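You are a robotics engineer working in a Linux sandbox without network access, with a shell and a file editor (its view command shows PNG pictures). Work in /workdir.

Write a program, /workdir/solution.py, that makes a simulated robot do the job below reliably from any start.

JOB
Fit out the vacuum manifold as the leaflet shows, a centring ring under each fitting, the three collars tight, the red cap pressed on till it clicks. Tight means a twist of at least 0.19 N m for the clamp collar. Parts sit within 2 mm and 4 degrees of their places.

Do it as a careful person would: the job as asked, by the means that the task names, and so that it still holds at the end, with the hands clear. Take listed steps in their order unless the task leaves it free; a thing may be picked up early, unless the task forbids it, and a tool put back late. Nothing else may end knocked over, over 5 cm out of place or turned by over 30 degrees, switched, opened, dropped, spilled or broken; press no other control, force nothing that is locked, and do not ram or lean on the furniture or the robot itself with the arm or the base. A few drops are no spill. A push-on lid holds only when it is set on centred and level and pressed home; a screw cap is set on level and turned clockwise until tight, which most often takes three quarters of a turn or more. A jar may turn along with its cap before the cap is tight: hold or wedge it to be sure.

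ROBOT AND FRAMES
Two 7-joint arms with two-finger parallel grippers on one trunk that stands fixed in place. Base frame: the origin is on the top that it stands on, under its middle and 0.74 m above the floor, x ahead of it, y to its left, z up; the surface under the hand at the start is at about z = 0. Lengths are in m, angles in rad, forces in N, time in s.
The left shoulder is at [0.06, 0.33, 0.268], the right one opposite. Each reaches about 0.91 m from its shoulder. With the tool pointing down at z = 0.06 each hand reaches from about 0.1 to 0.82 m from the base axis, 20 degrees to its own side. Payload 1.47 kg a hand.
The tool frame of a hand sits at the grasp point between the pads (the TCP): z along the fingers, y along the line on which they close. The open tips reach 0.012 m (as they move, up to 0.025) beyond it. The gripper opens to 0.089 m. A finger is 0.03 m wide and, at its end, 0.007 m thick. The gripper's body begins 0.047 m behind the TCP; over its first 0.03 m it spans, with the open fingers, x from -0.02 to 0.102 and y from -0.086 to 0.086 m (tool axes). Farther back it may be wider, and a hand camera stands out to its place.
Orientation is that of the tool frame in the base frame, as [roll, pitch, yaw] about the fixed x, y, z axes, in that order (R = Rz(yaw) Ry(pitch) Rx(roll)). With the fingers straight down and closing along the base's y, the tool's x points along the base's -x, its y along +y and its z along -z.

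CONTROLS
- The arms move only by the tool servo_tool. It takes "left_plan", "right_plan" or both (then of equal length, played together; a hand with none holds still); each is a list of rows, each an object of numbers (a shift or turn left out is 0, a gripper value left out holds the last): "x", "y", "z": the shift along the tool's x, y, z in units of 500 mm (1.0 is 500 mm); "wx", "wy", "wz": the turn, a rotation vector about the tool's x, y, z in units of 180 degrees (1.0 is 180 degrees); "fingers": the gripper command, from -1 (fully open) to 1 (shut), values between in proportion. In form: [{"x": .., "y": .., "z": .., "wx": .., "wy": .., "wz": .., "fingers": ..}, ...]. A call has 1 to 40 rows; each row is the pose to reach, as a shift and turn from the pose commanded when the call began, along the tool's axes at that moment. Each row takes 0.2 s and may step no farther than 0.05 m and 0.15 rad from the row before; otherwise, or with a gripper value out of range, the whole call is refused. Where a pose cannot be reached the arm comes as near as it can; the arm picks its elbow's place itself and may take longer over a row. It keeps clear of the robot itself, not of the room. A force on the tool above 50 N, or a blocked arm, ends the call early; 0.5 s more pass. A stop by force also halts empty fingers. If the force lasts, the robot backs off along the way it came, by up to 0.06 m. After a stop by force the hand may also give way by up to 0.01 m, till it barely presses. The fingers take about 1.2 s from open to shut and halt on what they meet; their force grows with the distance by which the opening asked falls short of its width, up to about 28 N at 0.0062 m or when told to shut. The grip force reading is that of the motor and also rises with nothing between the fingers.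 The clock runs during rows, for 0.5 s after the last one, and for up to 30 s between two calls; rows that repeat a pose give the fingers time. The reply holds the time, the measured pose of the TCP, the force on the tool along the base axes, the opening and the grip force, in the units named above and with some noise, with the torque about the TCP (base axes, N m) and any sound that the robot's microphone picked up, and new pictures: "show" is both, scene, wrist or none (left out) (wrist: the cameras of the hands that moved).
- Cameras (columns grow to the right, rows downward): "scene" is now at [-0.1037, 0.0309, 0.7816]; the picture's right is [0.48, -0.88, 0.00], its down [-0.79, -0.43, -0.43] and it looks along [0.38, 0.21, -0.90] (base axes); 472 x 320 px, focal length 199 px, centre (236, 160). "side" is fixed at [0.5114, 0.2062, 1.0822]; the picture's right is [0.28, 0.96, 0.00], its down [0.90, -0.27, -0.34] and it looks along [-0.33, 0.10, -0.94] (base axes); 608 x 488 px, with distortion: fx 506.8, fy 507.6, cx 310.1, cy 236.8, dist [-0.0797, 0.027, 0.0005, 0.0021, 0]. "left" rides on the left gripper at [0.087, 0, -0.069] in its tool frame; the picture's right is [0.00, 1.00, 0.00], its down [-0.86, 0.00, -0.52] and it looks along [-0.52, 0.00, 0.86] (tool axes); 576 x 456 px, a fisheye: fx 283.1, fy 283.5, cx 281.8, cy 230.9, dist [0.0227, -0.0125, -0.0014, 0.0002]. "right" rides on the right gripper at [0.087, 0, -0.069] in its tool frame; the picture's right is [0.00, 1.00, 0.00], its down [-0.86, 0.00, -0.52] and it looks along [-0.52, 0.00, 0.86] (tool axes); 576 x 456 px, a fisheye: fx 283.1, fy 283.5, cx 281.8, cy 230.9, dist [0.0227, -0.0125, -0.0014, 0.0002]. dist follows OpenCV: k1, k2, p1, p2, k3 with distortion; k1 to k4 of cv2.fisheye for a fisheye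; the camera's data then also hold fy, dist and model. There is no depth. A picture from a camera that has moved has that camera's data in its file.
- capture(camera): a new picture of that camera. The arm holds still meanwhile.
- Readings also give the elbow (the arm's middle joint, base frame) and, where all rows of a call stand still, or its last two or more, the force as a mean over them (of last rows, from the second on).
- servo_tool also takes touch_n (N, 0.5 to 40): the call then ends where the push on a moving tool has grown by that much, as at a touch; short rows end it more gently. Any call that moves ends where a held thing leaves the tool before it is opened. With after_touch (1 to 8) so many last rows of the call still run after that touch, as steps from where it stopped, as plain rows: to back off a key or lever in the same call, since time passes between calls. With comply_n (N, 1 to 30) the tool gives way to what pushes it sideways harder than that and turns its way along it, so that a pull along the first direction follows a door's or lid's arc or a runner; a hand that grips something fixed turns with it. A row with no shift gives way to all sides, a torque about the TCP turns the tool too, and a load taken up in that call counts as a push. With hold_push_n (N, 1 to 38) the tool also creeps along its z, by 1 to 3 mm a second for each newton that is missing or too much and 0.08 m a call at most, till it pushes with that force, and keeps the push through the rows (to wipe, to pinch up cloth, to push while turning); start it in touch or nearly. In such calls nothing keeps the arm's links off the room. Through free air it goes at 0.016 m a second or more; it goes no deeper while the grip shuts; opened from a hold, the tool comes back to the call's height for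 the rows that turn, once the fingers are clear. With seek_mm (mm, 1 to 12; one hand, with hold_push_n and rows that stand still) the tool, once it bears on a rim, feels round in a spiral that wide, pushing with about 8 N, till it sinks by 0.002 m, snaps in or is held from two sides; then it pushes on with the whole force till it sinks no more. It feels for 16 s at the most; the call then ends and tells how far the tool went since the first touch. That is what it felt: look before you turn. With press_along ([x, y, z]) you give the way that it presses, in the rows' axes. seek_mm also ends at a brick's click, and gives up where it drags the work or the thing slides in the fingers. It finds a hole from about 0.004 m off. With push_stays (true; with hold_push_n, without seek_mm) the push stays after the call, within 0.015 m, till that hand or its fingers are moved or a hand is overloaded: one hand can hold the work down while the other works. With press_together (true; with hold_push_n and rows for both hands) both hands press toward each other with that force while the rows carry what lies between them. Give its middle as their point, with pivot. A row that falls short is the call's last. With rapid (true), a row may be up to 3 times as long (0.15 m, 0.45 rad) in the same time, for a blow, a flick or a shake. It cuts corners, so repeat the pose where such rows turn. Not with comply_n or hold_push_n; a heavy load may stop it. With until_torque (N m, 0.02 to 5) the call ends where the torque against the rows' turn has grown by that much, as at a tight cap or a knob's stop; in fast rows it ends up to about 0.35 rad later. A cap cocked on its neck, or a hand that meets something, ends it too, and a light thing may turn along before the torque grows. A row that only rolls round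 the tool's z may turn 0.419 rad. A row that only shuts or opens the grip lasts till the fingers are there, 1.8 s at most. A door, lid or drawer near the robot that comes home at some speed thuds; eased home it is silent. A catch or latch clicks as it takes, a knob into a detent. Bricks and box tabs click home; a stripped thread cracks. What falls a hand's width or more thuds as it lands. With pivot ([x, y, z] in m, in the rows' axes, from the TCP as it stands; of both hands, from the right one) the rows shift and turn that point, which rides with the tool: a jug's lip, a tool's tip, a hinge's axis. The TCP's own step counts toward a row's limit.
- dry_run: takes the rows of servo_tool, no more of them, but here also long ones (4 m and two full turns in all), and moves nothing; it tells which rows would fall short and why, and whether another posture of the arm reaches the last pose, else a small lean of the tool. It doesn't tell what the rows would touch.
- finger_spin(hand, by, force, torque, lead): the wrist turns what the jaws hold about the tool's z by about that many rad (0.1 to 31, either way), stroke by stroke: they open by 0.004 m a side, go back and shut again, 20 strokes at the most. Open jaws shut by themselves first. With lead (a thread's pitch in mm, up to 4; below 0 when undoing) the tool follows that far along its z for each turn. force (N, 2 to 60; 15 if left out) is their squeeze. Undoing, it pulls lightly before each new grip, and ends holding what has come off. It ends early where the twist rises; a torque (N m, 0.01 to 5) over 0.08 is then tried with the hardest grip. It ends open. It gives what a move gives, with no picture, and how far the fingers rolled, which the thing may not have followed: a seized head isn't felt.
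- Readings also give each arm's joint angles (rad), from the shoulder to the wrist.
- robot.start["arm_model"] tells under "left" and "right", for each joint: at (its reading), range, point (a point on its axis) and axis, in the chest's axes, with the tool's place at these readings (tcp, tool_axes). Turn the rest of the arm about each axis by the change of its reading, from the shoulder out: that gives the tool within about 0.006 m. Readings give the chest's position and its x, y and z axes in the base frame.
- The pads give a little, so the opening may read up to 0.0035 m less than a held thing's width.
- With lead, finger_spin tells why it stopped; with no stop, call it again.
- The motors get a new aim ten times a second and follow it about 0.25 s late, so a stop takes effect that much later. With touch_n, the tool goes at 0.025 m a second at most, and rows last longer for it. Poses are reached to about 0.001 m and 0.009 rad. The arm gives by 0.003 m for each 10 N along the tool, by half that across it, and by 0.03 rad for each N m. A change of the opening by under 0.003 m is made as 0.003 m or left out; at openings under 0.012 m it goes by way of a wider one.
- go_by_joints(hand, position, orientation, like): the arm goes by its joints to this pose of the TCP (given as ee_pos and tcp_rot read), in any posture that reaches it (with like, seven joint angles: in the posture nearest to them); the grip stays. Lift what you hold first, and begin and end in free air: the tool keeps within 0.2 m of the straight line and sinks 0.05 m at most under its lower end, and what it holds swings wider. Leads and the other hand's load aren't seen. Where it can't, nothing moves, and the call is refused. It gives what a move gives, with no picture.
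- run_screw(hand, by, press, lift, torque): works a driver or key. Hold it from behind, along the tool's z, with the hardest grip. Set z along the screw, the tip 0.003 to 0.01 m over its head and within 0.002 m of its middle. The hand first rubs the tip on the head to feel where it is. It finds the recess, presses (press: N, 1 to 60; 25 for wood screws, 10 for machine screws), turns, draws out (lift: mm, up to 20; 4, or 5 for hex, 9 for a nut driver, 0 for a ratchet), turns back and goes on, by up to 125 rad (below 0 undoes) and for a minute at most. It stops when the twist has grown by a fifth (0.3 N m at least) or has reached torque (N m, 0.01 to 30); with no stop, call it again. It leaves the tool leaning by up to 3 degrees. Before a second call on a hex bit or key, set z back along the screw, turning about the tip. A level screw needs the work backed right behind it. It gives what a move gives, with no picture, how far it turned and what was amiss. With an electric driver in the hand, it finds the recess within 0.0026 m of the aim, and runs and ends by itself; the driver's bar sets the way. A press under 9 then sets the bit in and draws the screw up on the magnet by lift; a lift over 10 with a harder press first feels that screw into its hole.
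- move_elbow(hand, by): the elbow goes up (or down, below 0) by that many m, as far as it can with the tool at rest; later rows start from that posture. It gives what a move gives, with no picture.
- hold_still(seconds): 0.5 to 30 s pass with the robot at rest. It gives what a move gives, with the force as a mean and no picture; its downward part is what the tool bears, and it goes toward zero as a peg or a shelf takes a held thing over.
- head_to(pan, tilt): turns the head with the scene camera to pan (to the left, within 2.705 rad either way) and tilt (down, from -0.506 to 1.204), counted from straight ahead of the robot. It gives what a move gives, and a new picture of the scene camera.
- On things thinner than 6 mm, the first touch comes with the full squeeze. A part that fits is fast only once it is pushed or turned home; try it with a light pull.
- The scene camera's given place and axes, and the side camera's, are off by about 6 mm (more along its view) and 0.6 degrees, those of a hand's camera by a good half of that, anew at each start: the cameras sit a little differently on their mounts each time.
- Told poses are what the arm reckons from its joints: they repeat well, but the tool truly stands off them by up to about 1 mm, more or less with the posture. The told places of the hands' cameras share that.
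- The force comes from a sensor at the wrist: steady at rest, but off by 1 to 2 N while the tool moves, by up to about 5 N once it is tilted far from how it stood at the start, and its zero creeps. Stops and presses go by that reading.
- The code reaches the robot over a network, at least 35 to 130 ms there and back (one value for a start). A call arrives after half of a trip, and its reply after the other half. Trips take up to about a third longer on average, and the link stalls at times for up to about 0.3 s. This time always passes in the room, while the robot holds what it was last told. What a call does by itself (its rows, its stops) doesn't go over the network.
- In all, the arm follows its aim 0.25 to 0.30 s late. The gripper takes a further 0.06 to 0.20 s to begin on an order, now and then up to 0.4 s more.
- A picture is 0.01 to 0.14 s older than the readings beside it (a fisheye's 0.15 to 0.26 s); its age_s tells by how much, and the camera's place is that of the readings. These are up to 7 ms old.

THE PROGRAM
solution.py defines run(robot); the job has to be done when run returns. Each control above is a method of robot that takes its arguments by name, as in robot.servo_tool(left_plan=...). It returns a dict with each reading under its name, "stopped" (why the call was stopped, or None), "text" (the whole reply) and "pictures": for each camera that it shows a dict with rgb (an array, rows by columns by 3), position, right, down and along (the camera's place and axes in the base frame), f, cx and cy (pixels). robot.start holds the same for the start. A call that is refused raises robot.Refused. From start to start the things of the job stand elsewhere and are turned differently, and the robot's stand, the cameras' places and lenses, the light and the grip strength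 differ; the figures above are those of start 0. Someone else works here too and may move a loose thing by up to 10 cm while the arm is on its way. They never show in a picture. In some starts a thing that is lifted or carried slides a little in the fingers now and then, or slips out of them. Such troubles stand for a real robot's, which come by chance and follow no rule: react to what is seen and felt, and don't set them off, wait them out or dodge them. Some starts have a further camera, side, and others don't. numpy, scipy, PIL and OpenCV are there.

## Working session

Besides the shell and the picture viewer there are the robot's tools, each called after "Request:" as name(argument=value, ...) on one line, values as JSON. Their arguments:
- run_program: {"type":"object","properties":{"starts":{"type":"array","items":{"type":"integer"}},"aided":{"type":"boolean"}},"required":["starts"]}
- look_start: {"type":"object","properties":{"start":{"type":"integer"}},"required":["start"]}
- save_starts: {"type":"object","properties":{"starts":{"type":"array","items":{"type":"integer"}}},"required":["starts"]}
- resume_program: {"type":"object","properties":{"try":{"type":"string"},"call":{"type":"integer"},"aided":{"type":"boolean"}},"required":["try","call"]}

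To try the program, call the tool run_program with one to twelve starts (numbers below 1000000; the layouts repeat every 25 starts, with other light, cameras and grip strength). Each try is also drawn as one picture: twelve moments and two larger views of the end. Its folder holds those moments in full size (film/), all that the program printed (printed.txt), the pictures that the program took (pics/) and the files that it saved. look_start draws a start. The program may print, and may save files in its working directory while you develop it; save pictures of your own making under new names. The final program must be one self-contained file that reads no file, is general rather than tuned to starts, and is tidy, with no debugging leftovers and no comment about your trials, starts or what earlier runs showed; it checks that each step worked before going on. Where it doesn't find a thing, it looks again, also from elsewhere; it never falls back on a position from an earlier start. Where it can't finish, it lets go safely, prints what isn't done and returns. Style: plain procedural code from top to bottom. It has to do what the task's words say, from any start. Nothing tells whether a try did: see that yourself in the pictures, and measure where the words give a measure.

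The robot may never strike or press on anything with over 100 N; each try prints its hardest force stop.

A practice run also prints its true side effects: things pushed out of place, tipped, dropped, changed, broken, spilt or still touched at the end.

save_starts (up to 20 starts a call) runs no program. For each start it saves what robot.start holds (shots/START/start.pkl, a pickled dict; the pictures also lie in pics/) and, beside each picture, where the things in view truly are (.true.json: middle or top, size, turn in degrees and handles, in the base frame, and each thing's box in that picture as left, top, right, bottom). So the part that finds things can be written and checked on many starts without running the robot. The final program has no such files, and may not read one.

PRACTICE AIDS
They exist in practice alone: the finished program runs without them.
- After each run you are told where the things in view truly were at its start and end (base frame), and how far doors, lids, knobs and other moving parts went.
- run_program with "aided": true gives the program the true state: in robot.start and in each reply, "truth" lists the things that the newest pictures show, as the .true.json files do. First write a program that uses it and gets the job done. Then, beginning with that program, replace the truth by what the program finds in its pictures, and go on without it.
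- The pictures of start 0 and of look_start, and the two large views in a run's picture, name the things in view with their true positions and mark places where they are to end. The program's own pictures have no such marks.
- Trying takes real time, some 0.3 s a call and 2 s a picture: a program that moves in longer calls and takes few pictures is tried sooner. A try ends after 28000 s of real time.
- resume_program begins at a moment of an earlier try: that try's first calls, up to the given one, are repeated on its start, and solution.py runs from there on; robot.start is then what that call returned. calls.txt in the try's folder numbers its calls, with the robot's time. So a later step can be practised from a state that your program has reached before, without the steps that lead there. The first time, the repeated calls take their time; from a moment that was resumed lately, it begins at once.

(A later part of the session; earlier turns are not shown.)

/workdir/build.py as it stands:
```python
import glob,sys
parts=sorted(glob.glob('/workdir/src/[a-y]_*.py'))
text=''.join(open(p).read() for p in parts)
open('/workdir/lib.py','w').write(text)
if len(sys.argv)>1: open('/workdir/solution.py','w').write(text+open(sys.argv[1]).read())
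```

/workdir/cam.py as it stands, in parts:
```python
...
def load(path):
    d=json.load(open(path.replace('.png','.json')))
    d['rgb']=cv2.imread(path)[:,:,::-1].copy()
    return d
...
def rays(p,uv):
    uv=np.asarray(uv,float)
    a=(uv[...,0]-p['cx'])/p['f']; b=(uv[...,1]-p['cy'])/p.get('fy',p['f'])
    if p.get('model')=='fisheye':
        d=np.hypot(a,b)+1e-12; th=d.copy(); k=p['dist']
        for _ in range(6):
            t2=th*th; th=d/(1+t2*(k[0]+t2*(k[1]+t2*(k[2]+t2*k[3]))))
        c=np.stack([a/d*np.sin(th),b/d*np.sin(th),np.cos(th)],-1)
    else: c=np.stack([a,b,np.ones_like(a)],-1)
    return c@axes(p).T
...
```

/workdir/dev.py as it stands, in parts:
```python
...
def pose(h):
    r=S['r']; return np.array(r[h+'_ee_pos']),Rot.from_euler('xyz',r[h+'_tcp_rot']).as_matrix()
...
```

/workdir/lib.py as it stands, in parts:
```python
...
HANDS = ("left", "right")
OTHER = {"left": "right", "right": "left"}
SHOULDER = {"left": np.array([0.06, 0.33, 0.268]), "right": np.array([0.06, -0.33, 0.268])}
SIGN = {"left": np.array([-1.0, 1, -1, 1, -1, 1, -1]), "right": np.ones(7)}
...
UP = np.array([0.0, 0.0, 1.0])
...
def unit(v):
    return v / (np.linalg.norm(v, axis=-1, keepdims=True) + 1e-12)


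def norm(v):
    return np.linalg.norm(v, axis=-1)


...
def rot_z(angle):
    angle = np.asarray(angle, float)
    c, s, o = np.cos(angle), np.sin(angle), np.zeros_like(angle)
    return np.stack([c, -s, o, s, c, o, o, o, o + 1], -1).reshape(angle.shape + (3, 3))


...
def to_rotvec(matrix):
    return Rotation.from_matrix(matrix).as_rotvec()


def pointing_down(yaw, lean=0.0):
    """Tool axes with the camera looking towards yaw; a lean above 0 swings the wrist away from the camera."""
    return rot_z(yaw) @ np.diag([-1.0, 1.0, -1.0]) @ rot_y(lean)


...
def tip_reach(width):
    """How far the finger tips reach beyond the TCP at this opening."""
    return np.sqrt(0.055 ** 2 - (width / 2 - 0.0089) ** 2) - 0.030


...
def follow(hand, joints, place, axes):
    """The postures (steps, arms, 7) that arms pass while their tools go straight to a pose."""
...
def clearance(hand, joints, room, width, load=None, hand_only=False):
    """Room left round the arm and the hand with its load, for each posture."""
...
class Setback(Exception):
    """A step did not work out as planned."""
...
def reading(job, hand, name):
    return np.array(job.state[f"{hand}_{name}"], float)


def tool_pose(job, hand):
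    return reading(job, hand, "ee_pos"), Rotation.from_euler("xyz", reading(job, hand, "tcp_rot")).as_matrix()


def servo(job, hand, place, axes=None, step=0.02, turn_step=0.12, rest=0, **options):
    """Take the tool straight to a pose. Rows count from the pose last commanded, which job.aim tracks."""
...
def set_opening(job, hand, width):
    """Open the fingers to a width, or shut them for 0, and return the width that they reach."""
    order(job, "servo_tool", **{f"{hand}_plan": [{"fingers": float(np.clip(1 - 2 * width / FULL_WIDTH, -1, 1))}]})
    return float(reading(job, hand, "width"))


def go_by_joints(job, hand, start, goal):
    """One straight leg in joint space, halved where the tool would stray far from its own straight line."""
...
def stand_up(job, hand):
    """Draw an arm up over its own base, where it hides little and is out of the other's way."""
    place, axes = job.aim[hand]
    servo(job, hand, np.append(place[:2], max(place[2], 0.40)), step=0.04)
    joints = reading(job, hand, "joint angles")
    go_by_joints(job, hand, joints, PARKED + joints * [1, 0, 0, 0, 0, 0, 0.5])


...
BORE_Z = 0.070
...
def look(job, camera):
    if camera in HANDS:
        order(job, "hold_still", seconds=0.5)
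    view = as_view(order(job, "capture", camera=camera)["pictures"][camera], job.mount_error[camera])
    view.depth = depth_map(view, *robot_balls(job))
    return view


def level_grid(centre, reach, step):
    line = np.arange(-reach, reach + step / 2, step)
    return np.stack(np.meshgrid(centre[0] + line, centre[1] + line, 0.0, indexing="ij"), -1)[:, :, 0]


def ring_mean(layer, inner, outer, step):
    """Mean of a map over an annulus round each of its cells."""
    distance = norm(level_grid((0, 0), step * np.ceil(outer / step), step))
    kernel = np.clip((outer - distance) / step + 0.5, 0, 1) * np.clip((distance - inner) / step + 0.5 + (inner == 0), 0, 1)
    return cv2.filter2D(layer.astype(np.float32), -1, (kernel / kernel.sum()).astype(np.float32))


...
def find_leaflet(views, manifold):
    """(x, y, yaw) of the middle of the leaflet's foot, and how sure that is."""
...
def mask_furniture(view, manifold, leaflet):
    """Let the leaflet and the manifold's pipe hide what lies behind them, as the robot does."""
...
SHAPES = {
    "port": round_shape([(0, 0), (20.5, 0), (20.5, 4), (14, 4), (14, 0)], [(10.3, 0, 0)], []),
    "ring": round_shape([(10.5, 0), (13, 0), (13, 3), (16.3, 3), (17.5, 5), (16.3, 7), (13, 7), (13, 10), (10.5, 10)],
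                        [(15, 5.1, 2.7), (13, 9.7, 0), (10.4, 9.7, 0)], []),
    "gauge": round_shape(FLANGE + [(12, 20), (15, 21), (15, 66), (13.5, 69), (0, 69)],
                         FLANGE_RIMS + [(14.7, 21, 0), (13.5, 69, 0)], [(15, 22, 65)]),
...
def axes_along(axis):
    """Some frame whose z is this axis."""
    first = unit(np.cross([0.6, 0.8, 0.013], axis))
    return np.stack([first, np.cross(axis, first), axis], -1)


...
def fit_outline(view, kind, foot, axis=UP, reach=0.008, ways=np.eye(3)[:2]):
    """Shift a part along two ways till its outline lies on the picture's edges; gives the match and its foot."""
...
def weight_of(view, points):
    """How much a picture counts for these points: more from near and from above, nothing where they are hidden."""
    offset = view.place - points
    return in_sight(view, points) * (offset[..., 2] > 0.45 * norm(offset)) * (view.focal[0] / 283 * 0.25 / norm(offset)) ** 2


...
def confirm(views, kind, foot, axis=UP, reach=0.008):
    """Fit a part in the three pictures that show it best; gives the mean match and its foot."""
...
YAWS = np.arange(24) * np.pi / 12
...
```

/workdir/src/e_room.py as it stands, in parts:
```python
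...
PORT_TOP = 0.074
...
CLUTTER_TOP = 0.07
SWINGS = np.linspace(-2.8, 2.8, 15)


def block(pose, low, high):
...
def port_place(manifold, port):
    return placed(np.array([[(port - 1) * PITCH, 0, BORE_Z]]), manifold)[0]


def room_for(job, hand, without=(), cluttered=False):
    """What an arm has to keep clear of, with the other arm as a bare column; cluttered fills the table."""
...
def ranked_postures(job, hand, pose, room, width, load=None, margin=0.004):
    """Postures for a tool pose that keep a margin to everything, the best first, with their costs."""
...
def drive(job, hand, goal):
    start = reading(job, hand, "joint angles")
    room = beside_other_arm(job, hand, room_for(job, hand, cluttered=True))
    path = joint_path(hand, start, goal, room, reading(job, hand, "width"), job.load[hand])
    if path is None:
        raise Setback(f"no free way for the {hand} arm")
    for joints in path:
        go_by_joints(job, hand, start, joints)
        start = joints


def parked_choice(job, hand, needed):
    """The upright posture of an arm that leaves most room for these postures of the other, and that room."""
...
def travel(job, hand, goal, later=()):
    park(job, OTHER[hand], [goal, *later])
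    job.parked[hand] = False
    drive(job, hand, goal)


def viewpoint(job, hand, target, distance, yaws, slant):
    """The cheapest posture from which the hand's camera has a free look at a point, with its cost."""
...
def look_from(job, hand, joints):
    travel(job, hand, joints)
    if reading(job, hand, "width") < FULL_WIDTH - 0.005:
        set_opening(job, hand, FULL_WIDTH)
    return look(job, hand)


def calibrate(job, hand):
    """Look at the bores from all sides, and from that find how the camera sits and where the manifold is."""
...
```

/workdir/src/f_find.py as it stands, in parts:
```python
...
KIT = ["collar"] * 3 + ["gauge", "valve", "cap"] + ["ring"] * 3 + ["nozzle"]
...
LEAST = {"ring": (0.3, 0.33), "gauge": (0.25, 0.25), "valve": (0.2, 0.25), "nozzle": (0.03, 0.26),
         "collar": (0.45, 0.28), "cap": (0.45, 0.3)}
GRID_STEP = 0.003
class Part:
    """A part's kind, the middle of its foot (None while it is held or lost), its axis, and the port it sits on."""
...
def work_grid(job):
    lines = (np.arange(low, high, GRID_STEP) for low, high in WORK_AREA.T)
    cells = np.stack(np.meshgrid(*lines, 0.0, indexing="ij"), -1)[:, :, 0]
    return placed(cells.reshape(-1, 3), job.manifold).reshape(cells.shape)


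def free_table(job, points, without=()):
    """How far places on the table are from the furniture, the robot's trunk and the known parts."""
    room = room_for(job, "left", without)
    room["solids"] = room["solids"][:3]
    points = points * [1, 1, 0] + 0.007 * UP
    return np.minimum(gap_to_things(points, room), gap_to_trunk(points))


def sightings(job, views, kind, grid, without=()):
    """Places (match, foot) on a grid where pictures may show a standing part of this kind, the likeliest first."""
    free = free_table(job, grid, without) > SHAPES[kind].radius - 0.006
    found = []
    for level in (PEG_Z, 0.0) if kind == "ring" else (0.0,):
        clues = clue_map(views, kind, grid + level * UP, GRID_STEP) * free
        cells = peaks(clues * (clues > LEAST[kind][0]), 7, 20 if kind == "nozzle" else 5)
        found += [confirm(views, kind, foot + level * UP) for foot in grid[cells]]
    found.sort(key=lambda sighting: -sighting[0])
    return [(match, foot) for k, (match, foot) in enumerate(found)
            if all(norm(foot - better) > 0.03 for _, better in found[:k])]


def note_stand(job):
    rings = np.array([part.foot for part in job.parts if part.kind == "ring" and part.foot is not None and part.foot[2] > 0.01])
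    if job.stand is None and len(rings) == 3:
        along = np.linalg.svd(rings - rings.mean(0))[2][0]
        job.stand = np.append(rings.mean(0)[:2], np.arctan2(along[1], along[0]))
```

```bash
cd /workdir && cat >> src/f_find.py <<'EOF'


def look_clear(job, hand):
    """A picture from a hand in which the furniture hides what lies behind it."""
    return mask_furniture(look(job, hand), job.manifold, job.leaflet)


def look_at(job, target, distance):
    """A picture of a place from whichever hand gets there best, or None."""
    for slant in (0.3, 0.7):
        options = [(*viewpoint(job, hand, target, distance, YAWS[::2], slant), hand) for hand in HANDS if not job.grip[hand]]
        _, joints, hand = min(options, key=lambda option: option[0])
        if joints is not None:
            return mask_furniture(look_from(job, hand, joints), job.manifold, job.leaflet)
    return None


def lost_parts(job):
    return [part for part in job.parts if part.foot is None and not any(grip and grip.part is part for grip in job.grip.values())]


def search(job, views, near=None):
    """Look about, first near a place and then wherever little has been seen, till no part is missing."""
    grid = work_grid(job)
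    promise = (free_table(job, grid) > 0.01) * (1.0 if near is None else 0.05 + np.exp(-(norm(grid - near * [1, 1, 0]) / 0.12) ** 2))
    followed = []
    for _ in range(18):
        hunches = []
        for kind in dict.fromkeys(part.kind for part in lost_parts(job)) if views else ():
            for part, (match, foot) in zip([p for p in lost_parts(job) if p.kind == kind], sightings(job, views, kind, grid)):
                if match > LEAST[kind][1]:
                    part.foot, part.axis = foot, UP
                elif match > 0.15 and all(norm(foot - old) > 0.03 for old in followed):
                    hunches.append(foot)
        if not lost_parts(job):
            return
        seen = sum((weight_of(view, grid + 0.02 * UP) for view in views), np.zeros(grid.shape[:2]))
        need = ring_mean(promise * np.exp(-seen / 0.4), 0, 0.06, GRID_STEP) * promise
        target = hunches[0] if hunches else grid[np.unravel_index(need.argmax(), need.shape)]
        followed += hunches[:1]
        promise = promise * (1 - 0.9 * np.exp(-(norm(grid - target) / 0.05) ** 2))
        view = look_at(job, target, 0.22 if hunches else 0.3)
        views = views + [view] if view else views
    raise Setback("not found: " + ", ".join(part.kind for part in lost_parts(job)))


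def recheck(job, view, target):
    """Find a part and its neighbours again in a close picture; True if all still stand where they stood."""
    loose = [part for part in job.parts if part.port is None and part.foot is not None]
    before = {part: part.foot for part in loose}
    unsure = []
    for part in loose:
        match, foot = fit_outline(view, part.kind, part.foot, part.axis)
        if match < 0.75 * LEAST[part.kind][1]:
            unsure.append(part)
        elif part is target:
            part.foot = foot
        if part is target: note("hover %.2f" % match, 1000 * (foot - before[part])[:2])
    grid = level_grid(before[target], 0.13, GRID_STEP)
    for kind in dict.fromkeys(part.kind for part in unsure):
        for match, foot in sightings(job, [view], kind, grid, unsure):
            movers = [part for part in unsure if part.kind == kind and norm(part.foot - foot) < 0.13]
            if movers and match > LEAST[kind][1] + 0.04:
                part = min(movers, key=lambda mover: norm(mover.foot - foot))
                part.foot, part.axis = foot, UP
                unsure.remove(part)
    if target in unsure:
        target.foot = None
        search(job, [view], before[target])
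        return False
    return all(norm(part.foot - before[part]) < 0.006 for part in loose)


def find_furniture(job):
    """Find the manifold and the leaflet with the head's camera, turning the head and the arms if need be."""
    pan, tilt = job.state["head pan, tilt"]
    views = []
    for more_pan, swing in itertools.product((0.0, -0.5, 0.5), (0.0, 0.9)):
        if views:
            order(job, "head_to", pan=float(pan + more_pan), tilt=float(tilt))
            for hand in HANDS:
                joints = reading(job, hand, "joint angles")
                go_by_joints(job, hand, joints, np.append(joints[0] - swing * np.sign(joints[0]), joints[1:]))
        views.append(look(job, "scene"))
        sure, job.manifold = max(map(find_manifold, views), key=lambda found: found[0])
        if sure > 0.9:
            sure, job.leaflet = max((find_leaflet([view], job.manifold) for view in views), key=lambda found: found[0])
            if sure > 0.45:
                return
    raise Setback("the manifold and the leaflet were not found")
EOF
python3 - <<'EOF'
p='/workdir/src/e_room.py';s=open(p).read()
s=s.replace('SWINGS = np.linspace(-2.8, 2.8, 15)\n','SWINGS = np.linspace(-2.8, 2.8, 15)\nYAWS = np.arange(24) * np.pi / 12\n')
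s=s.replace('job.load[hand])','job.grip[hand] and job.grip[hand].balls)')
open(p,'w').write(s)
p='/workdir/src/f_find.py';s=open(p).read()
s=s.replace('confirm(views, kind, foot + level * UP)','confirm(views, kind, foot + level * UP, reach=0.012)')
open(p,'w').write(s)
EOF
cat > src/g_plan.py <<'EOF'


# ---------------------------------------------------------------- planning a transfer

# How each part is taken: height of the finger tips over its foot, and its width there.
HOLD = {"ring": (0.0025, 0.035), "gauge": (0.040, 0.030), "valve": (0.037, 0.0267), "nozzle": (0.012, 0.024),
        "collar": (0.014, 0.0534), "cap": (0.006, 0.021)}
# Height of each part's foot when it is let go on a port.
SEAT_Z = {"ring": 0.0715, "gauge": 0.078, "valve": 0.078, "nozzle": 0.078, "collar": 0.0735, "cap": 0.1155}
LEANS = (0.0, 0.25, -0.25, 0.5, -0.5, 0.8, -0.8)


def opening_for(kind):
    return HOLD[kind][1] + 0.016


def grip_at(part, foot, lean):
    """A part in the hand: its foot, axis and covering balls in the tool's frame, and the lean that stands it up."""
    shape, axis, balls = SHAPES[part.kind], UP @ pointing_down(0, lean), []
    for z in np.linspace(0.006, shape.height - 0.004, 1 + int(shape.height / 0.018)):
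        radius = max(r for r, top in shape.steps if top > z - 0.005)
        ring = rot_z(np.arange(6) * np.pi / 3) @ [max(radius - 0.007, 0), 0, z]
        balls.append(np.c_[foot + ring @ axes_along(axis).T, np.full(6, 0.008)])
    return SimpleNamespace(part=part, foot=foot, axis=axis, lean=lean, balls=np.vstack(balls))


def usual_grip(part, lean):
    height, width = HOLD[part.kind]
    return grip_at(part, tip_reach(width) * UP - (height + 0.009 * abs(np.sin(lean))) * UP @ pointing_down(0, lean), lean)


def way_out(job, hand, pose, shifts, room, width, load):
    """The best posture for a pose from which the tool can go straight by one of some shifts."""
    joints, costs = (found[:4] for found in ranked_postures(job, hand, pose, room, width))
    for shift in shifts if len(joints) else ():
        passed, reached = follow(hand, joints, pose[0] + shift, pose[1])
        gaps = clearance(hand, passed.reshape(-1, 7), room, width, load).reshape(len(passed), -1)
        for k in np.flatnonzero(reached & (gaps.min(0) > 0.002) & (gaps[-1] > 0.008)):
            return SimpleNamespace(cost=costs[k] + 40 * np.maximum(0, 0.02 - gaps[:, k]).mean(), hand=hand, axes=pose[1],
                                   shift=shift, near=joints[k], above=passed[-1, k])
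    return None


def best_way(job, hand, grip, foot, rise, without, taking):
    """The best way for a hand to take a part that stands at foot, or to set it there."""
    room, ways = room_for(job, hand, without), []
    for axes in pointing_down(YAWS, grip.lean):
        shifts = [axes[:, 2] * rise / axes[2, 2], rise * UP] if taking and grip.lean else [rise * UP]
        ways.append(way_out(job, hand, (foot - axes @ grip.foot, axes), shifts, room, opening_for(grip.part.kind),
                            grip.balls if taking else None))
    for way in sorted((way for way in ways if way), key=lambda way: way.cost)[:6]:
        if parked_choice(job, OTHER[hand], [way.near, way.above])[1] > 0.003:
            way.grip = grip
            return way
    return None


def stack_on(job, port):
    return [part for part in job.parts if part.port == port]


def stack_top(job, port):
    return max([PORT_TOP] + [part.foot[2] + SHAPES[part.kind].height for part in stack_on(job, port)])


def way_to_port(job, hand, grip, port):
    kind = grip.part.kind
    foot = np.append(port_place(job.manifold, port)[:2], SEAT_Z[kind])
    without = [port] + [part for part in stack_on(job, port) if kind != "collar" or part.kind in ("ring", "collar")]
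    return best_way(job, hand, grip, foot, max(stack_top(job, port) + 0.05, 0.165) - foot[2], without, False)


def way_to_part(job, hand, grip):
    part = grip.part
    return best_way(job, hand, grip, part.foot, max(0.1 - part.foot[2], 0.08), [part], True)


def plan_transfer(job, part, port):
    """The ways to a part and on to its port, with the hand and the lean that suit both best."""
    best = (np.inf, None, None)
    for lean, hand in itertools.product(LEANS, HANDS):
        toll = abs(lean) * (24 if part.kind == "ring" else 12)
        way = way_to_part(job, hand, usual_grip(part, lean)) if toll < best[0] else None
        onward = way and toll + way.cost < best[0] and way_to_port(job, hand, way.grip, port)
        if onward and toll + way.cost + onward.cost < best[0]:
            best = (toll + way.cost + onward.cost, way, onward)
    if not best[1]:
        raise Setback(f"no hand gets at the {part.kind}")
    note("%s%d %s c%.1f l%.2f" % (part.kind, port, best[1].hand[0], best[0], best[1].grip.lean))
    return best[1:]
EOF
cat > src/h_hand.py <<'EOF'


# ---------------------------------------------------------------- taking and setting down

TRIES_ROUND = [np.zeros(3)] + [radius * rot_z(k * np.pi / 3 + radius * 400)[:, 0] for radius in (0.0012, 0.0024) for k in range(6)]


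def point_of(job, hand, local):
    place, axes = tool_pose(job, hand)
    return place + axes @ local


def bring(job, hand, local, target, **options):
    """Take a point that rides with the tool to a target, allowing for how far the arm falls short of its aim."""
    return servo(job, hand, job.aim[hand][0] + target - point_of(job, hand, local), **options)


def shift_by(job, hand, shift, **options):
    return servo(job, hand, job.aim[hand][0] + shift, **options)


def check_held(job, hand):
    kind = job.grip[hand].part.kind
    if abs(reading(job, hand, "width") - HOLD[kind][1]) > 0.005:
        raise Setback(f"the {kind} is not in the fingers")


def take(job, way, onward):
    """Pick a part up. False if things have been moved, so that another plan is needed."""
    hand, part, local = way.hand, way.grip.part, way.grip.foot
    travel(job, hand, way.above, [way.near, onward.above, onward.near])
    set_opening(job, hand, opening_for(part.kind))
    if not recheck(job, look_clear(job, hand), part):
        return False
    job.back_out[hand] = job.aim[hand][0]
    bring(job, hand, local, part.foot + way.shift)
    for target, step in ((part.foot + 0.008 * unit(way.shift), 0.005), (part.foot, 0.002)):
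        if bring(job, hand, local, target, step=step, touch_n=6)["stopped"] and norm(point_of(job, hand, local) - part.foot) > 0.002:
            raise Setback(f"the fingers met something on their way to the {part.kind}")
    match, foot = fit_outline(look(job, hand), part.kind, part.foot, part.axis, reach=0.006)
    note("near %.2f" % match, 1000 * (foot - part.foot)[:2])
    if match < 0.6 * LEAST[part.kind][1] or norm(foot - part.foot) > 0.004:
        raise Setback(f"the {part.kind} is not between the fingers")
    place, axes = tool_pose(job, hand)
    width = set_opening(job, hand, 0)
    note("w%.1f" % (1000 * width))
    if abs(width - HOLD[part.kind][1]) > 0.004:
        raise Setback(f"the fingers did not get the {part.kind}")
    job.grip[hand] = grip_at(part, (part.foot - place) @ axes * [1, 0, 1], way.grip.lean)
    job.last_seen, part.foot = part.foot, None
    refit_grip(job, hand, look(job, hand))
    shift_by(job, hand, 0.007 * UP, step=0.004)
    rise(job, hand)
    check_held(job, hand)
    return True


def rise(job, hand):
    if job.back_out[hand] is not None:
        servo(job, hand, job.back_out[hand], step=0.012)
    job.back_out[hand] = None


def refit_grip(job, hand, view):
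    """See how the part lies in the fingers."""
    grip, axes = job.grip[hand], tool_pose(job, hand)[1]
    match, foot = fit_outline(view, grip.part.kind, point_of(job, hand, grip.foot), axes @ grip.axis, ways=np.array([UP, axes[:, 1]]))
    note("grip %.2f" % match, 1000 * ((foot - point_of(job, hand, grip.foot)) @ axes)[1:])


def seat_in(job, view, hand, port):
    """The middle of a port, measured on the topmost thing that the next part has to go over."""
    below = [part for part in stack_on(job, port) if part.kind != "collar"]
    guess = port_place(job.manifold_for[hand], port)
    kind, level = (below[-1].kind, below[-1].foot[2]) if below else ("port", BORE_Z)
    match, foot = fit_outline(view, kind, np.append(guess[:2], level), reach=0.004)
    note("seat %.2f" % match, 1000 * (foot - guess)[:2])
    if match < 0.18 or norm((foot - guess)[:2]) > 0.0035:
        raise Setback(f"the {kind} on port {port + 1} is not as it should be")
    return foot


def lower_onto(job, hand, seat, free_to):
    """Lower the held part till it touches, and try round about if it stays high."""
    local, heights = job.grip[hand].foot, []
    bring(job, hand, local, np.append(seat[:2], point_of(job, hand, local)[2]))
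    for step in (0.005, 0.002):
        bring(job, hand, local, np.append(seat[:2], free_to), step=step, touch_n=6)
    for offset in TRIES_ROUND + [None]:
        spot = seat + (TRIES_ROUND[np.argmin(heights)] if offset is None else offset)
        if heights:
            shift_by(job, hand, 0.003 * UP)
            bring(job, hand, local, np.append(spot[:2], point_of(job, hand, local)[2]))
        bring(job, hand, local, spot - 0.004 * UP, step=0.001, touch_n=3)
        check_held(job, hand)
        heights.append(point_of(job, hand, local)[2] - seat[2])
        note("touch", 1000 * (point_of(job, hand, local) - seat), reading(job, hand, "force"))
        if heights[-1] < 0.0018:
            return


def let_go(job, hand):
    grip = job.grip[hand]
    grip.part.foot, grip.part.axis = point_of(job, hand, grip.foot), UP
    job.grip[hand] = None
    set_opening(job, hand, opening_for(grip.part.kind))
    rise(job, hand)


def put_on(job, way, port):
    hand, part = way.hand, way.grip.part
    travel(job, hand, way.above, [way.near])
    check_held(job, hand)
    view = look(job, hand)
    refit_grip(job, hand, view)
    seat = np.append(seat_in(job, view, hand, port)[:2], SEAT_Z[part.kind])
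    job.back_out[hand] = job.aim[hand][0]
    lower_onto(job, hand, seat, max(seat[2] + 0.009, stack_top(job, port) + (0.004 if part.kind == "cap" else -0.009)))
    let_go(job, hand)
    match, foot = fit_outline(look(job, hand), part.kind, seat, reach=0.005)
    note("set %.2f" % match, 1000 * (foot - seat)[:2])
    if match < 0.7 * LEAST[part.kind][1] or norm(foot - seat) > 0.002:
        raise Setback(f"the {part.kind} does not sit right on port {port + 1}")
    part.foot, part.port = foot, port


def fit(job, kind, port):
    """Bring a part of this kind to a port."""
    for _ in range(5):
        loose = [part for part in job.parts if part.kind == kind and part.port is None]
        part = min(loose, key=lambda part: norm(part.foot - port_place(job.manifold, port)))
        way, onward = plan_transfer(job, part, port)
        if take(job, way, onward):
            put_on(job, onward, port)
            return part
    raise Setback(f"the {kind} does not stay where it was seen")
EOF
cat > src/i_finish.py <<'EOF'


# ---------------------------------------------------------------- tightening and pressing

TURNING_Z = 0.105
TURNING_OPENING = 0.063
LEAD = 0.00037
WANTED_TWIST = 0.26
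LEAST_TWIST = 0.215


def way_to_turn(job, collar):
    """A way down to a collar with room for a long clockwise stroke."""
    options = []
    for hand, yaw in itertools.product(HANDS, YAWS):
        room = room_for(job, hand, [collar.port] + stack_on(job, collar.port))
        way = way_out(job, hand, (np.append(collar.foot[:2], TURNING_Z), pointing_down(yaw)), [0.11 * UP], room, TURNING_OPENING, None)
        if way:
            sweep = way.near + np.arange(13)[:, None] * 0.2 * np.eye(7)[6] * SIGN[hand][6]
            free = (clearance(hand, sweep, room, TURNING_OPENING) > 0.004) & (np.abs(sweep[:, 6]) < 2.7)
            way.sweep = sweep[:np.append(free, False).argmin()]
            if len(way.sweep) > 4:
                options.append((way.cost + 20 / len(way.sweep), len(options), way))
    for _, _, way in sorted(options)[:8]:
        if parked_choice(job, OTHER[way.hand], [way.above, *way.sweep[::3]])[1] > 0.003:
            return way
    raise Setback(f"no room to turn the collar on port {collar.port + 1}")


def twist_home(job, hand):
    """Turn on in small steps till the twist is high enough or rises no more; gives the highest twist."""
    highest = 0.0
    for _ in range(25):
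        highest = max(highest, reading(job, hand, "ft_torque")[2] - job.idle_twist)
        note("%.2f" % (reading(job, hand, "ft_torque")[2] - job.idle_twist))
        if highest > WANTED_TWIST:
            break
        place, axes = job.aim[hand]
        servo(job, hand, place, axes @ rot_z(0.03), rest=2)
    return highest


def tighten(job, collar):
    way = way_to_turn(job, collar)
    hand, stroke = way.hand, 0.2 * (len(way.sweep) - 1)
    travel(job, hand, way.above, way.sweep[::3])
    set_opening(job, hand, TURNING_OPENING)
    start = np.append(seat_in(job, look(job, hand), hand, collar.port)[:2], TURNING_Z)
    job.back_out[hand] = job.aim[hand][0]
    bring(job, hand, np.zeros(3), start + way.shift)
    for target in (start + 0.01 * UP, start):
        if bring(job, hand, np.zeros(3), target, step=0.005, touch_n=6)["stopped"]:
            raise Setback("the fingers met something on their way to the collar")
    start, turned, twist = job.aim[hand][0], 0.0, 0.0
    note("turn %s %.1f" % (hand[0], stroke))
    while turned < 30 and twist < LEAST_TWIST:
        job.idle_twist = order(job, "hold_still", seconds=0.5)[f"{hand}_ft_torque"][2]
        if abs(set_opening(job, hand, 0) - HOLD["collar"][1]) > 0.004:
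            raise Setback("the fingers did not get the collar")
        reply = servo(job, hand, start - LEAD * stroke * UP, way.axes @ rot_z(stroke), turn_step=0.2, until_torque=0.12)
        turned += max(to_rotvec(way.axes.T @ tool_pose(job, hand)[1])[2], 0.5)
        if reply["stopped"]:
            note("stop %.1f" % turned, reply["stopped"][:40])
            twist = twist_home(job, hand)
        set_opening(job, hand, TURNING_OPENING)
        servo(job, hand, start, way.axes, turn_step=0.4)
    rise(job, hand)
    if twist < LEAST_TWIST:
        raise Setback(f"the collar on port {collar.port + 1} does not get tight")
    collar.foot = np.append(collar.foot[:2], 0.067)
    match, foot = fit_outline(look(job, hand), "collar", np.append(start[:2], 0.067), reach=0.005)
    note("tight %.2f" % match, 1000 * (foot - start)[:2])


def press_home(job, cap):
    """Press on the cap with the shut fingers till it clicks."""
    top = cap.foot + SHAPES["cap"].height * UP
    tips = tip_reach(0) * UP
    ways = [way_out(job, hand, (top + tips, pointing_down(yaw)), [0.07 * UP], room_for(job, hand, stack_on(job, cap.port)), 0.0, None)
            for hand, yaw in itertools.product(HANDS, YAWS)]
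    way = min((way for way in ways if way), key=lambda way: way.cost, default=None)
    if not way:
        raise Setback("no hand gets over the cap")
    hand = way.hand
    travel(job, hand, way.above, [way.near])
    match, foot = fit_outline(look(job, hand), "cap", cap.foot, reach=0.005)
    if match < LEAST["cap"][1]:
        raise Setback("the cap is no longer on the nozzle")
    top = np.append(foot[:2], top[2])
    set_opening(job, hand, 0)
    job.back_out[hand] = job.aim[hand][0]
    for height in (0.06, 0.012, 0.006):
        bring(job, hand, tips, top + height * UP, step=0.005, touch_n=6, rest=2)
    idle = reading(job, hand, "force")
    heard = bring(job, hand, tips, top - 0.004 * UP, step=0.001, touch_n=3)["text"]
    note("cap touch", 1000 * (point_of(job, hand, tips) - top))
    for _ in range(25):
        force = reading(job, hand, "force") - idle
        note("%.0f/%.0f@%.1f" % (force[2], norm(force[:2]), 1000 * (point_of(job, hand, tips) - top)[2]))
        if "heard" in heard or force[2] > 44:
            break
        heard = shift_by(job, hand, 0.0002 * force * [1, 1, 0] - 0.0015 * UP, rest=2)["text"]
    note([line for line in heard.splitlines() if "heard" in line])
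    rise(job, hand)
    if "heard" not in heard:
        raise Setback("the cap did not click")
EOF
cat > src/j_run.py <<'EOF'


# ---------------------------------------------------------------- the job

def get_bearings(job):
    for hand in HANDS:
        job.aim[hand] = tool_pose(job, hand)
    for hand in HANDS:
        stand_up(job, hand)
    find_furniture(job)
    views = []
    for hand in sorted(HANDS, key=lambda hand: -norm(SHOULDER[hand][:2] - job.manifold[:2])):
        views += calibrate(job, hand)
    search(job, [mask_furniture(view, job.manifold, job.leaflet) for view in views])
    note_stand(job)


def run(robot):
    job = SimpleNamespace(
        robot=robot, state=dict(robot.start), aim={}, parts=[Part(kind) for kind in KIT], stand=None, manifold_for={},
        parked=dict.fromkeys(HANDS, True), grip=dict.fromkeys(HANDS), back_out=dict.fromkeys(HANDS),
        mount_error={camera: np.zeros(6) for camera in HANDS + ("scene",)})
    try:
        get_bearings(job)
        for port in range(3):
            fit(job, "ring", port)
        for port, kind in enumerate(("gauge", "valve", "nozzle")):
            fit(job, kind, port)
        for port in range(3):
            tighten(job, fit(job, "collar", port))
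        press_home(job, fit(job, "cap", 2))
        print("done")
    except Setback as trouble:
        print("not done:", trouble)
EOF
cat > hook.py <<'EOF'


import pickle as _pk, os as _os, sys as _sys
np.set_printoptions(precision=1, suppress=True, linewidth=200)
_n = [0, 0]
_log = open("log.txt", "w")
def note(*a):
    first = str(a[0]) if a else ""
    _log.write(("\n" if first[:4] in ("ring", "gaug", "valv", "nozz", "coll", "cap2", "turn", "cap ", "SET:") else "") + " ".join(map(str, a)) + "; "); _log.flush()
_order = order
def order(job, control, **arguments):
    _n[1] += 1
    reply = _order(job, control, **arguments)
    if control == "capture":
        _n[0] += 1
        cam = arguments["camera"]
        f = _sys._getframe(); names = []
        while f and len(names) < 5: names.append(f.f_code.co_name); f = f.f_back
        if "calibrate" not in names: _log.write(f"v{_n[0]} ")
        _pk.dump(dict(camera=cam, picture=reply["pictures"][cam], truth=reply.get("truth"), tag=names[2:], call=_n[1],
                      error=job.mount_error[cam], manifold=getattr(job, "manifold", None), leaflet=getattr(job, "leaflet", None),
                      mounts=dict(job.mount_error), manifold_for=dict(job.manifold_for), stand=job.stand,
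                      parts=[(p.kind, p.foot, p.axis, p.port) for p in job.parts],
                      grip={h: g and (g.part.kind, g.foot, g.lean) for h, g in job.grip.items()},
                      state={k: v for k, v in job.state.items() if k.startswith(("left_", "right_", "t")) and k not in ("text", "truth")}),
                 open(f"v{_n[0]:03d}.pkl", "wb"))
    else:
        odd = [l for l in reply["text"].splitlines() if "heard" in l]
        if reply["stopped"] and not ("touch_n" in arguments or "until_torque" in arguments): odd.append(reply["stopped"][:90])
        if reply["stopped"] and "leaves" in reply["stopped"] + "" or reply["stopped"] and "held" in reply["stopped"]: odd.append(reply["stopped"][:90])
        if odd: _log.write(f"<<call {_n[1]} {control} {odd}>> ")
    return reply
EOF
python3 - <<'EOF'
import pickle
s=pickle.load(open('/workdir/shots/0/start.pkl','rb'));print([k for k in s if 'head' in k or 'heard' in k], s.keys())
EOF
python3 build.py hook.py; python3 -c "import solution"; rm -f log.txt
```

```text
['head pan, tilt'] dict_keys(['stopped', 'text', 't', 'left_ee_pos', 'left_tcp_rot', 'left_force', 'left_ft_torque', 'left_width', 'left_finger_force', 'left_joint angles', 'left_elbow', 'right_ee_pos', 'right_tcp_rot', 'right_force', 'right_ft_torque', 'right_width', 'right_finger_force', 'right_joint angles', 'right_elbow', 'chest position', 'chest axes', 'head pan, tilt', 'pictures', 'arm_model'])
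```

Request:
run_program(starts=[8,1,0], aided=true)

```text
start 8: the program ran to its end; ended at 203 s after 146 calls; force stops 0; side effects: none; picture: runs/016_start8/film.png
truly, at the start (base frame, m): centring ring middle [0.49, 0.436, 0.021], turned -140.0 degrees; gauge head middle [0.529, 0.56, 0.035], turned -156.0 degrees; centring ring middle [0.436, 0.391, 0.021], turned -140.0 degrees; vent valve middle [0.232, 0.348, 0.028], turned -115.0 degrees; centring ring middle [0.382, 0.346, 0.021], turned -140.0 degrees; hose nozzle middle [0.478, 0.198, 0.027], turned -158.0 degrees; clamp collar middle [0.289, -0.146, 0.011], turned 128.0 degrees; clamp collar middle [0.215, -0.097, 0.011], turned 42.0 degrees; clamp collar middle [0.371, 0.15, 0.011], turned 24.0 degrees; dust cap middle [0.262, 0.04, 0.012], turned 64.0 degrees; leaflet middle [0.614, -0.029, 0.133], turned -134.0 degrees; ring stand middle [0.436, 0.391, 0.011], turned -140.0 degrees
truly, at the end (base frame, m): centring ring middle [0.186, 0.111, 0.076], turned -171.0 degrees; gauge head middle [0.58, 0.564, 0.035], turned -156.0 degrees; centring ring middle [0.25, 0.175, 0.076], turned -171.0 degrees; vent valve middle [0.232, 0.348, 0.028], turned -115.0 degrees; centring ring middle [0.313, 0.238, 0.076], turned 176.0 degrees; hose nozzle middle [0.478, 0.198, 0.027], turned -158.0 degrees; clamp collar middle [0.289, -0.146, 0.011], turned 128.0 degrees; clamp collar middle [0.215, -0.097, 0.011], turned 42.0 degrees; clamp collar middle [0.371, 0.15, 0.011], turned 24.0 degrees; dust cap middle [0.262, 0.04, 0.012], turned 64.0 degrees; ring stand middle [0.436, 0.391, 0.011], turned -140.0 degrees; scrap tray middle [0.886, 0.811, 0.015], turned -135.0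 degrees
not done: the gauge is not between the fingers

start 1: the program ran to its end; ended at 319 s after 232 calls; force stops 0; side effects: gm collar1 is still touched; picture: runs/016_start1/film.png
truly, at the start (base frame, m): centring ring middle [0.105, -0.06, 0.021], turned -11.0 degrees; gauge head middle [0.038, -0.112, 0.035], turned 68.0 degrees; centring ring middle [0.174, -0.073, 0.021], turned -11.0 degrees; vent valve middle [0.38, -0.178, 0.028], turned -41.0 degrees; centring ring middle [0.243, -0.086, 0.021], turned -11.0 degrees; hose nozzle middle [0.091, 0.072, 0.027], turned 55.0 degrees; clamp collar middle [0.533, -0.366, 0.011], turned -134.0 degrees; clamp collar middle [0.414, -0.319, 0.011], turned 156.0 degrees; clamp collar middle [0.289, -0.428, 0.011], turned -149.0 degrees; dust cap middle [0.456, -0.545, 0.012], turned 48.0 degrees; leaflet middle [0.527, -0.029, 0.133], turned -57.0 degrees; ring stand middle [0.174, -0.073, 0.011], turned -11.0 degrees
truly, at the end (base frame, m): centring ring middle [0.313, -0.309, 0.076], turned -24.0 degrees; gauge head middle [0.185, -0.182, 0.113], turned 128.0 degrees; centring ring middle [0.186, -0.182, 0.076], turned 6.0 degrees; vent valve middle [0.249, -0.246, 0.106], turned -70.0 degrees; centring ring middle [0.249, -0.246, 0.076], turned -24.0 degrees; hose nozzle middle [0.313, -0.309, 0.105], turned -20.0 degrees; clamp collar middle [0.533, -0.366, 0.011], turned -134.0 degrees; clamp collar middle [0.187, -0.182, 0.207], turned 170.0 degrees; clamp collar middle [0.289, -0.428, 0.011], turned -149.0 degrees; dust cap middle [0.456, -0.545, 0.012], turned 48.0 degrees; ring stand middle [0.174, -0.073, 0.011], turned -11.0 degrees; leaflet middle [0.527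, -0.029, 0.133], turned -57.0 degrees
not done: the ring on port 1 is not as it should be

start 0: the program ran to its end; ended at 331 s after 235 calls; force stops 0; side effects: gm collar2 is still touched; picture: runs/016_start0/film.png
truly, at the start (base frame, m): centring ring middle [0.218, 0.585, 0.021], turned -89.0 degrees; gauge head middle [0.413, 0.55, 0.035], turned -71.0 degrees; centring ring middle [0.22, 0.515, 0.021], turned -89.0 degrees; vent valve middle [0.159, 0.204, 0.028], turned 100.0 degrees; centring ring middle [0.221, 0.445, 0.021], turned -89.0 degrees; hose nozzle middle [0.078, 0.422, 0.027], turned 116.0 degrees; clamp collar middle [0.146, 0.084, 0.011], turned 93.0 degrees; clamp collar middle [0.128, -0.144, 0.011], turned -121.0 degrees; clamp collar middle [0.342, 0.324, 0.011], turned 102.0 degrees; dust cap middle [0.34, 0.216, 0.012], turned -76.0 degrees; leaflet middle [0.56, 0.282, 0.133], turned -89.0 degrees
truly, at the end (base frame, m): centring ring middle [0.253, 0.11, 0.076], turned 165.0 degrees; gauge head middle [0.253, 0.289, 0.113], turned -116.0 degrees; centring ring middle [0.253, 0.2, 0.076], turned 180.0 degrees; vent valve middle [0.254, 0.2, 0.106], turned 130.0 degrees; centring ring middle [0.253, 0.29, 0.076], turned -134.0 degrees; hose nozzle middle [0.253, 0.11, 0.105], turned -4.0 degrees; clamp collar middle [0.146, 0.084, 0.011], turned 93.0 degrees; clamp collar middle [0.128, -0.144, 0.011], turned -121.0 degrees; clamp collar middle [0.253, 0.29, 0.208], turned 147.0 degrees; dust cap middle [0.34, 0.216, 0.012], turned -76.0 degrees; ring stand middle [0.22, 0.515, 0.011], turned -89.0 degrees; leaflet middle [0.56, 0.282, 0.133], turned -89.0 degrees
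not done: the ring on port 1 is not as it should be
```

```bash
cd /workdir && for s in 8 1 0; do cat runs/016_start$s/log.txt; echo; echo; done
```

```text
v1 
ring0 l c1.4 l0.00; v18 hover 0.73 [1.3 1.5]; v19 near 0.60 [0.3 0.1]; w35.9; v20 grip 0.56 [0.5 0.2]; v21 grip 0.50 [0.4 0. ]; seat 0.79 [-0.3 -0. ]; touch [0.1 0.  0.3] [ 0.2 -0.6  0.1]; v22 set 0.77 [0.4 0.1]; 
ring1 l c1.3 l0.00; v23 hover 0.79 [2.  1.8]; v24 near 0.67 [-0.3 -0.4]; w35.6; v25 grip 0.63 [ 0.3 -0.5]; v26 grip 0.54 [-0.3 -0.7]; seat 0.81 [-0.   0.1]; touch [ 0.4 -0.1 -0.3] [-0.2 -0.1  0.1]; v27 set 0.80 [0.3 0.3]; 
ring2 l c1.2 l0.00; v28 hover 0.76 [1.9 1.8]; v29 near 0.68 [ 0.1 -0.1]; w35.6; v30 grip 0.64 [0.1 0.1]; v31 grip 0.56 [-0.4 -0. ]; seat 0.81 [ 0.1 -0. ]; touch [ 0.1 -0.3  0. ] [ 0.2 -0.5  0.3]; v32 set 0.79 [ 0.3 -0.4]; 
gauge0 l c0.2 l0.00; v33 hover 0.40 [4.7 6.5]; 
gauge0 l c0.2 l0.00; v34 hover 0.41 [-0.5  0.4]; v35 near 0.05 [ 2.6 -5.2]; 

v1 
ring0 l c1.2 l0.00; v18 hover 0.73 [ 0.7 -1. ]; v19 near 0.59 [-0.4  0.5]; w34.3; v20 grip 0.51 [ 0.6 -0. ]; v21 grip 0.54 [1.  0.2]; seat 0.79 [0.3 0.2]; touch [-0.1  0.3  1.3] [ 0.  -0.4  0.7]; v22 set 0.79 [ 0.3 -0.4]; 
ring1 l c0.9 l0.00; v23 hover 0.74 [ 0.7 -0.5]; v24 near 0.60 [0.1 0.1]; w34.0; v25 grip 0.53 [0.5 0.3]; v26 grip 0.49 [0.6 0.3]; seat 0.77 [ 0.1 -0.2]; touch [-0.3  0.2  1.3] [ 0.1 -0.4  0.6]; v27 set 0.77 [ 0.1 -0.6]; 
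ring2 l c1.1 l0.00; v28 hover 0.72 [0.  0.7]; v29 near 0.55 [-0.1  0.4]; w34.3; v30 grip 0.46 [1.2 0. ]; v31 grip 0.47 [0.4 0.1]; seat 0.73 [-0.4  0.2]; touch [ 0.1 -0.1 -0. ] [ 0.4 -0.3  0.9]; v32 set 0.76 [ 0.1 -0.5]; 
gauge0 l c0.3 l0.00; v33 hover 0.36 [ 0.3 -0.1]; v34 near 0.42 [ 0.1 -0.8]; w29.9; v35 grip 0.36 [-0.3  0.6]; v36 grip 0.45 [0.3 0.8]; seat 0.77 [ 0.5 -0.2]; touch [-0.3  0.   0.2] [ 0.1 -0.2  0.3]; v37 set 0.43 [-0.7  0.3]; 
valve1 l c0.1 l0.00; v38 hover 0.52 [-0.3 -0.6]; v39 near 0.48 [ 0.5 -0.4]; w26.9; v40 grip 0.41 [0.7 0.6]; v41 grip 0.35 [0.6 0.4]; seat 0.76 [-0.4 -0.4]; touch [ 0.2 -0.2 -0.2] [ 0.2 -0.4  0.5]; v42 set 0.45 [-0.   0.5]; 
nozzle2 r c3.3 l-0.25; v43 hover 0.45 [0.7 1.8]; v44 near 0.40 [0.1 0.1]; w25.2; v45 grip 0.37 [0.1 0. ]; v46 grip 0.43 [-0.1  0.5]; seat 0.76 [ 0.2 -0.3]; touch [-0.2  0.  -0. ] [-0.1  0.3  0.6]; v47 set 0.44 [0.3 0.1]; 
collar0 r c2.0 l0.00; v48 hover 0.58 [-0.1  0.2]; v49 near 0.54 [-0.1 -0.1]; w53.2; v50 grip 0.56 [-0.2 -0.1]; v51 grip 0.50 [ 0.3 -0.1]; seat 0.13 [0.7 0.1]; 

v1 
ring0 l c7.5 l-0.25; v18 hover 0.63 [0.1 1. ]; v19 near 0.51 [-0.   0.6]; w35.6; v20 grip 0.52 [-0.2  0.1]; v21 grip 0.46 [ 0.3 -0.7]; seat 0.78 [-0.5  0.1]; touch [-0.1  0.4 -0.4] [0.  0.3 0.7]; v22 set 0.72 [ 0.1 -0.1]; 
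ring1 l c1.9 l0.00; v23 hover 0.78 [0.5 1.6]; v24 near 0.66 [-0.1  0.1]; w35.6; v25 grip 0.61 [0.  0.1]; v26 grip 0.65 [0.5 1. ]; seat 0.71 [0.1 0.1]; touch [0.  0.4 1. ] [ 0.2 -0.1  0.5]; v27 set 0.71 [ 0.7 -0.5]; 
ring2 l c1.3 l0.00; v28 hover 0.78 [1.1 2. ]; v29 near 0.65 [-0.3 -0.3]; w35.6; v30 grip 0.58 [-0.  -0.5]; v31 grip 0.56 [0.6 0.4]; seat 0.77 [0.1 0.2]; touch [ 0.  -0.3  1.1] [ 0.3 -0.2  0.1]; v32 set 0.77 [ 0.4 -0.7]; 
gauge0 l c0.5 l0.00; v33 hover 0.53 [0.7 1.1]; v34 near 0.53 [ 0.1 -0. ]; w29.5; v35 grip 0.45 [0.2 0. ]; v36 grip 0.43 [0.5 0.3]; seat 0.75 [-0.4 -0.2]; touch [0.  0.1 0.1] [ 0.1 -0.4  0.4]; v37 set 0.44 [-0.3 -0.1]; 
valve1 r c0.6 l0.00; v38 hover 0.58 [0.  0.9]; v39 near 0.51 [ 0.3 -0.1]; w26.5; v40 grip 0.46 [-0.4  0.4]; v41 grip 0.43 [0.5 0.6]; seat 0.77 [ 0.6 -0.2]; touch [-0.1  0.3 -0.2] [0.4 0.5 0.4]; v42 set 0.54 [-0.1 -0.4]; 
nozzle2 l c7.3 l-0.50; v43 hover 0.39 [0.9 0.5]; v44 near 0.37 [-0.4  0.6]; w24.8; v45 grip 0.33 [-0.5  0.2]; v46 grip 0.42 [0.2 0.1]; seat 0.68 [ 0.2 -0.3]; touch [0.5 0.7 0.2] [ 0.2 -0.7  0. ]; v47 set 0.43 [-0.1  0.2]; 
collar0 r c0.9 l0.00; v48 hover 0.60 [0.6 0.5]; v49 near 0.56 [-0.2 -0.1]; w54.0; v50 grip 0.47 [-0.2 -0.1]; v51 grip 0.50 [0.  0.2]; seat 0.10 [-3.1 -0.5]; 
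```

```bash
cd /workdir && python3 - <<'EOF'
p='/workdir/src/h_hand.py';s=open(p).read()
s=s.replace('''    below = [part for part in stack_on(job, port) if part.kind != "collar"]
''','''    below = sorted((part for part in stack_on(job, port) if part.kind != "collar"), key=lambda part: part.foot[2])
''')
a=s.index('def fit(job')
s=s[:a]+'''def recover(job):
    """Get the hands clear after a setback."""
    for hand in HANDS:
        grip = job.grip[hand]
        if grip and abs(reading(job, hand, "width") - HOLD[grip.part.kind][1]) > 0.005:
            job.grip[hand], job.last_seen = None, tool_pose(job, hand)[0]
        elif grip:
            raise Setback("still holding")
        if job.back_out[hand] is not None and reading(job, hand, "finger_force") > 5:
            set_opening(job, hand, reading(job, hand, "width") + 0.016)
        rise(job, hand)


def fit(job, kind, port):
    """Bring a part of this kind to a port."""
    for _ in range(6):
        search(job, [], job.last_seen)
        loose = [part for part in job.parts if part.kind == kind and part.port is None]
        part = min(loose, key=lambda part: norm(part.foot - port_place(job.manifold, port)))
        try:
            way, onward = plan_transfer(job, part, port)
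            if take(job, way, onward):
                put_on(job, onward, port)
                return part
        except Setback as trouble:
            note("SET:", trouble)
            print(trouble)
            recover(job)
    raise Setback(f"the {kind} could not be put on port {port + 1}")
'''
open(p,'w').write(s)
p='/workdir/src/f_find.py';s=open(p).read()
s=s.replace('''    grid = work_grid(job)
    promise''','''    if not lost_parts(job):
        return
    grid = work_grid(job)
    promise''').replace('for _ in range(18):','for _ in range(6):')
open(p,'w').write(s)
p='/workdir/src/j_run.py';s=open(p).read()
s=s.replace('stand=None,','stand=None, last_seen=None,')
open(p,'w').write(s)
EOF
python3 build.py hook.py; python3 -c "import solution"; rm -f log.txt
```

```text
(no output)
```

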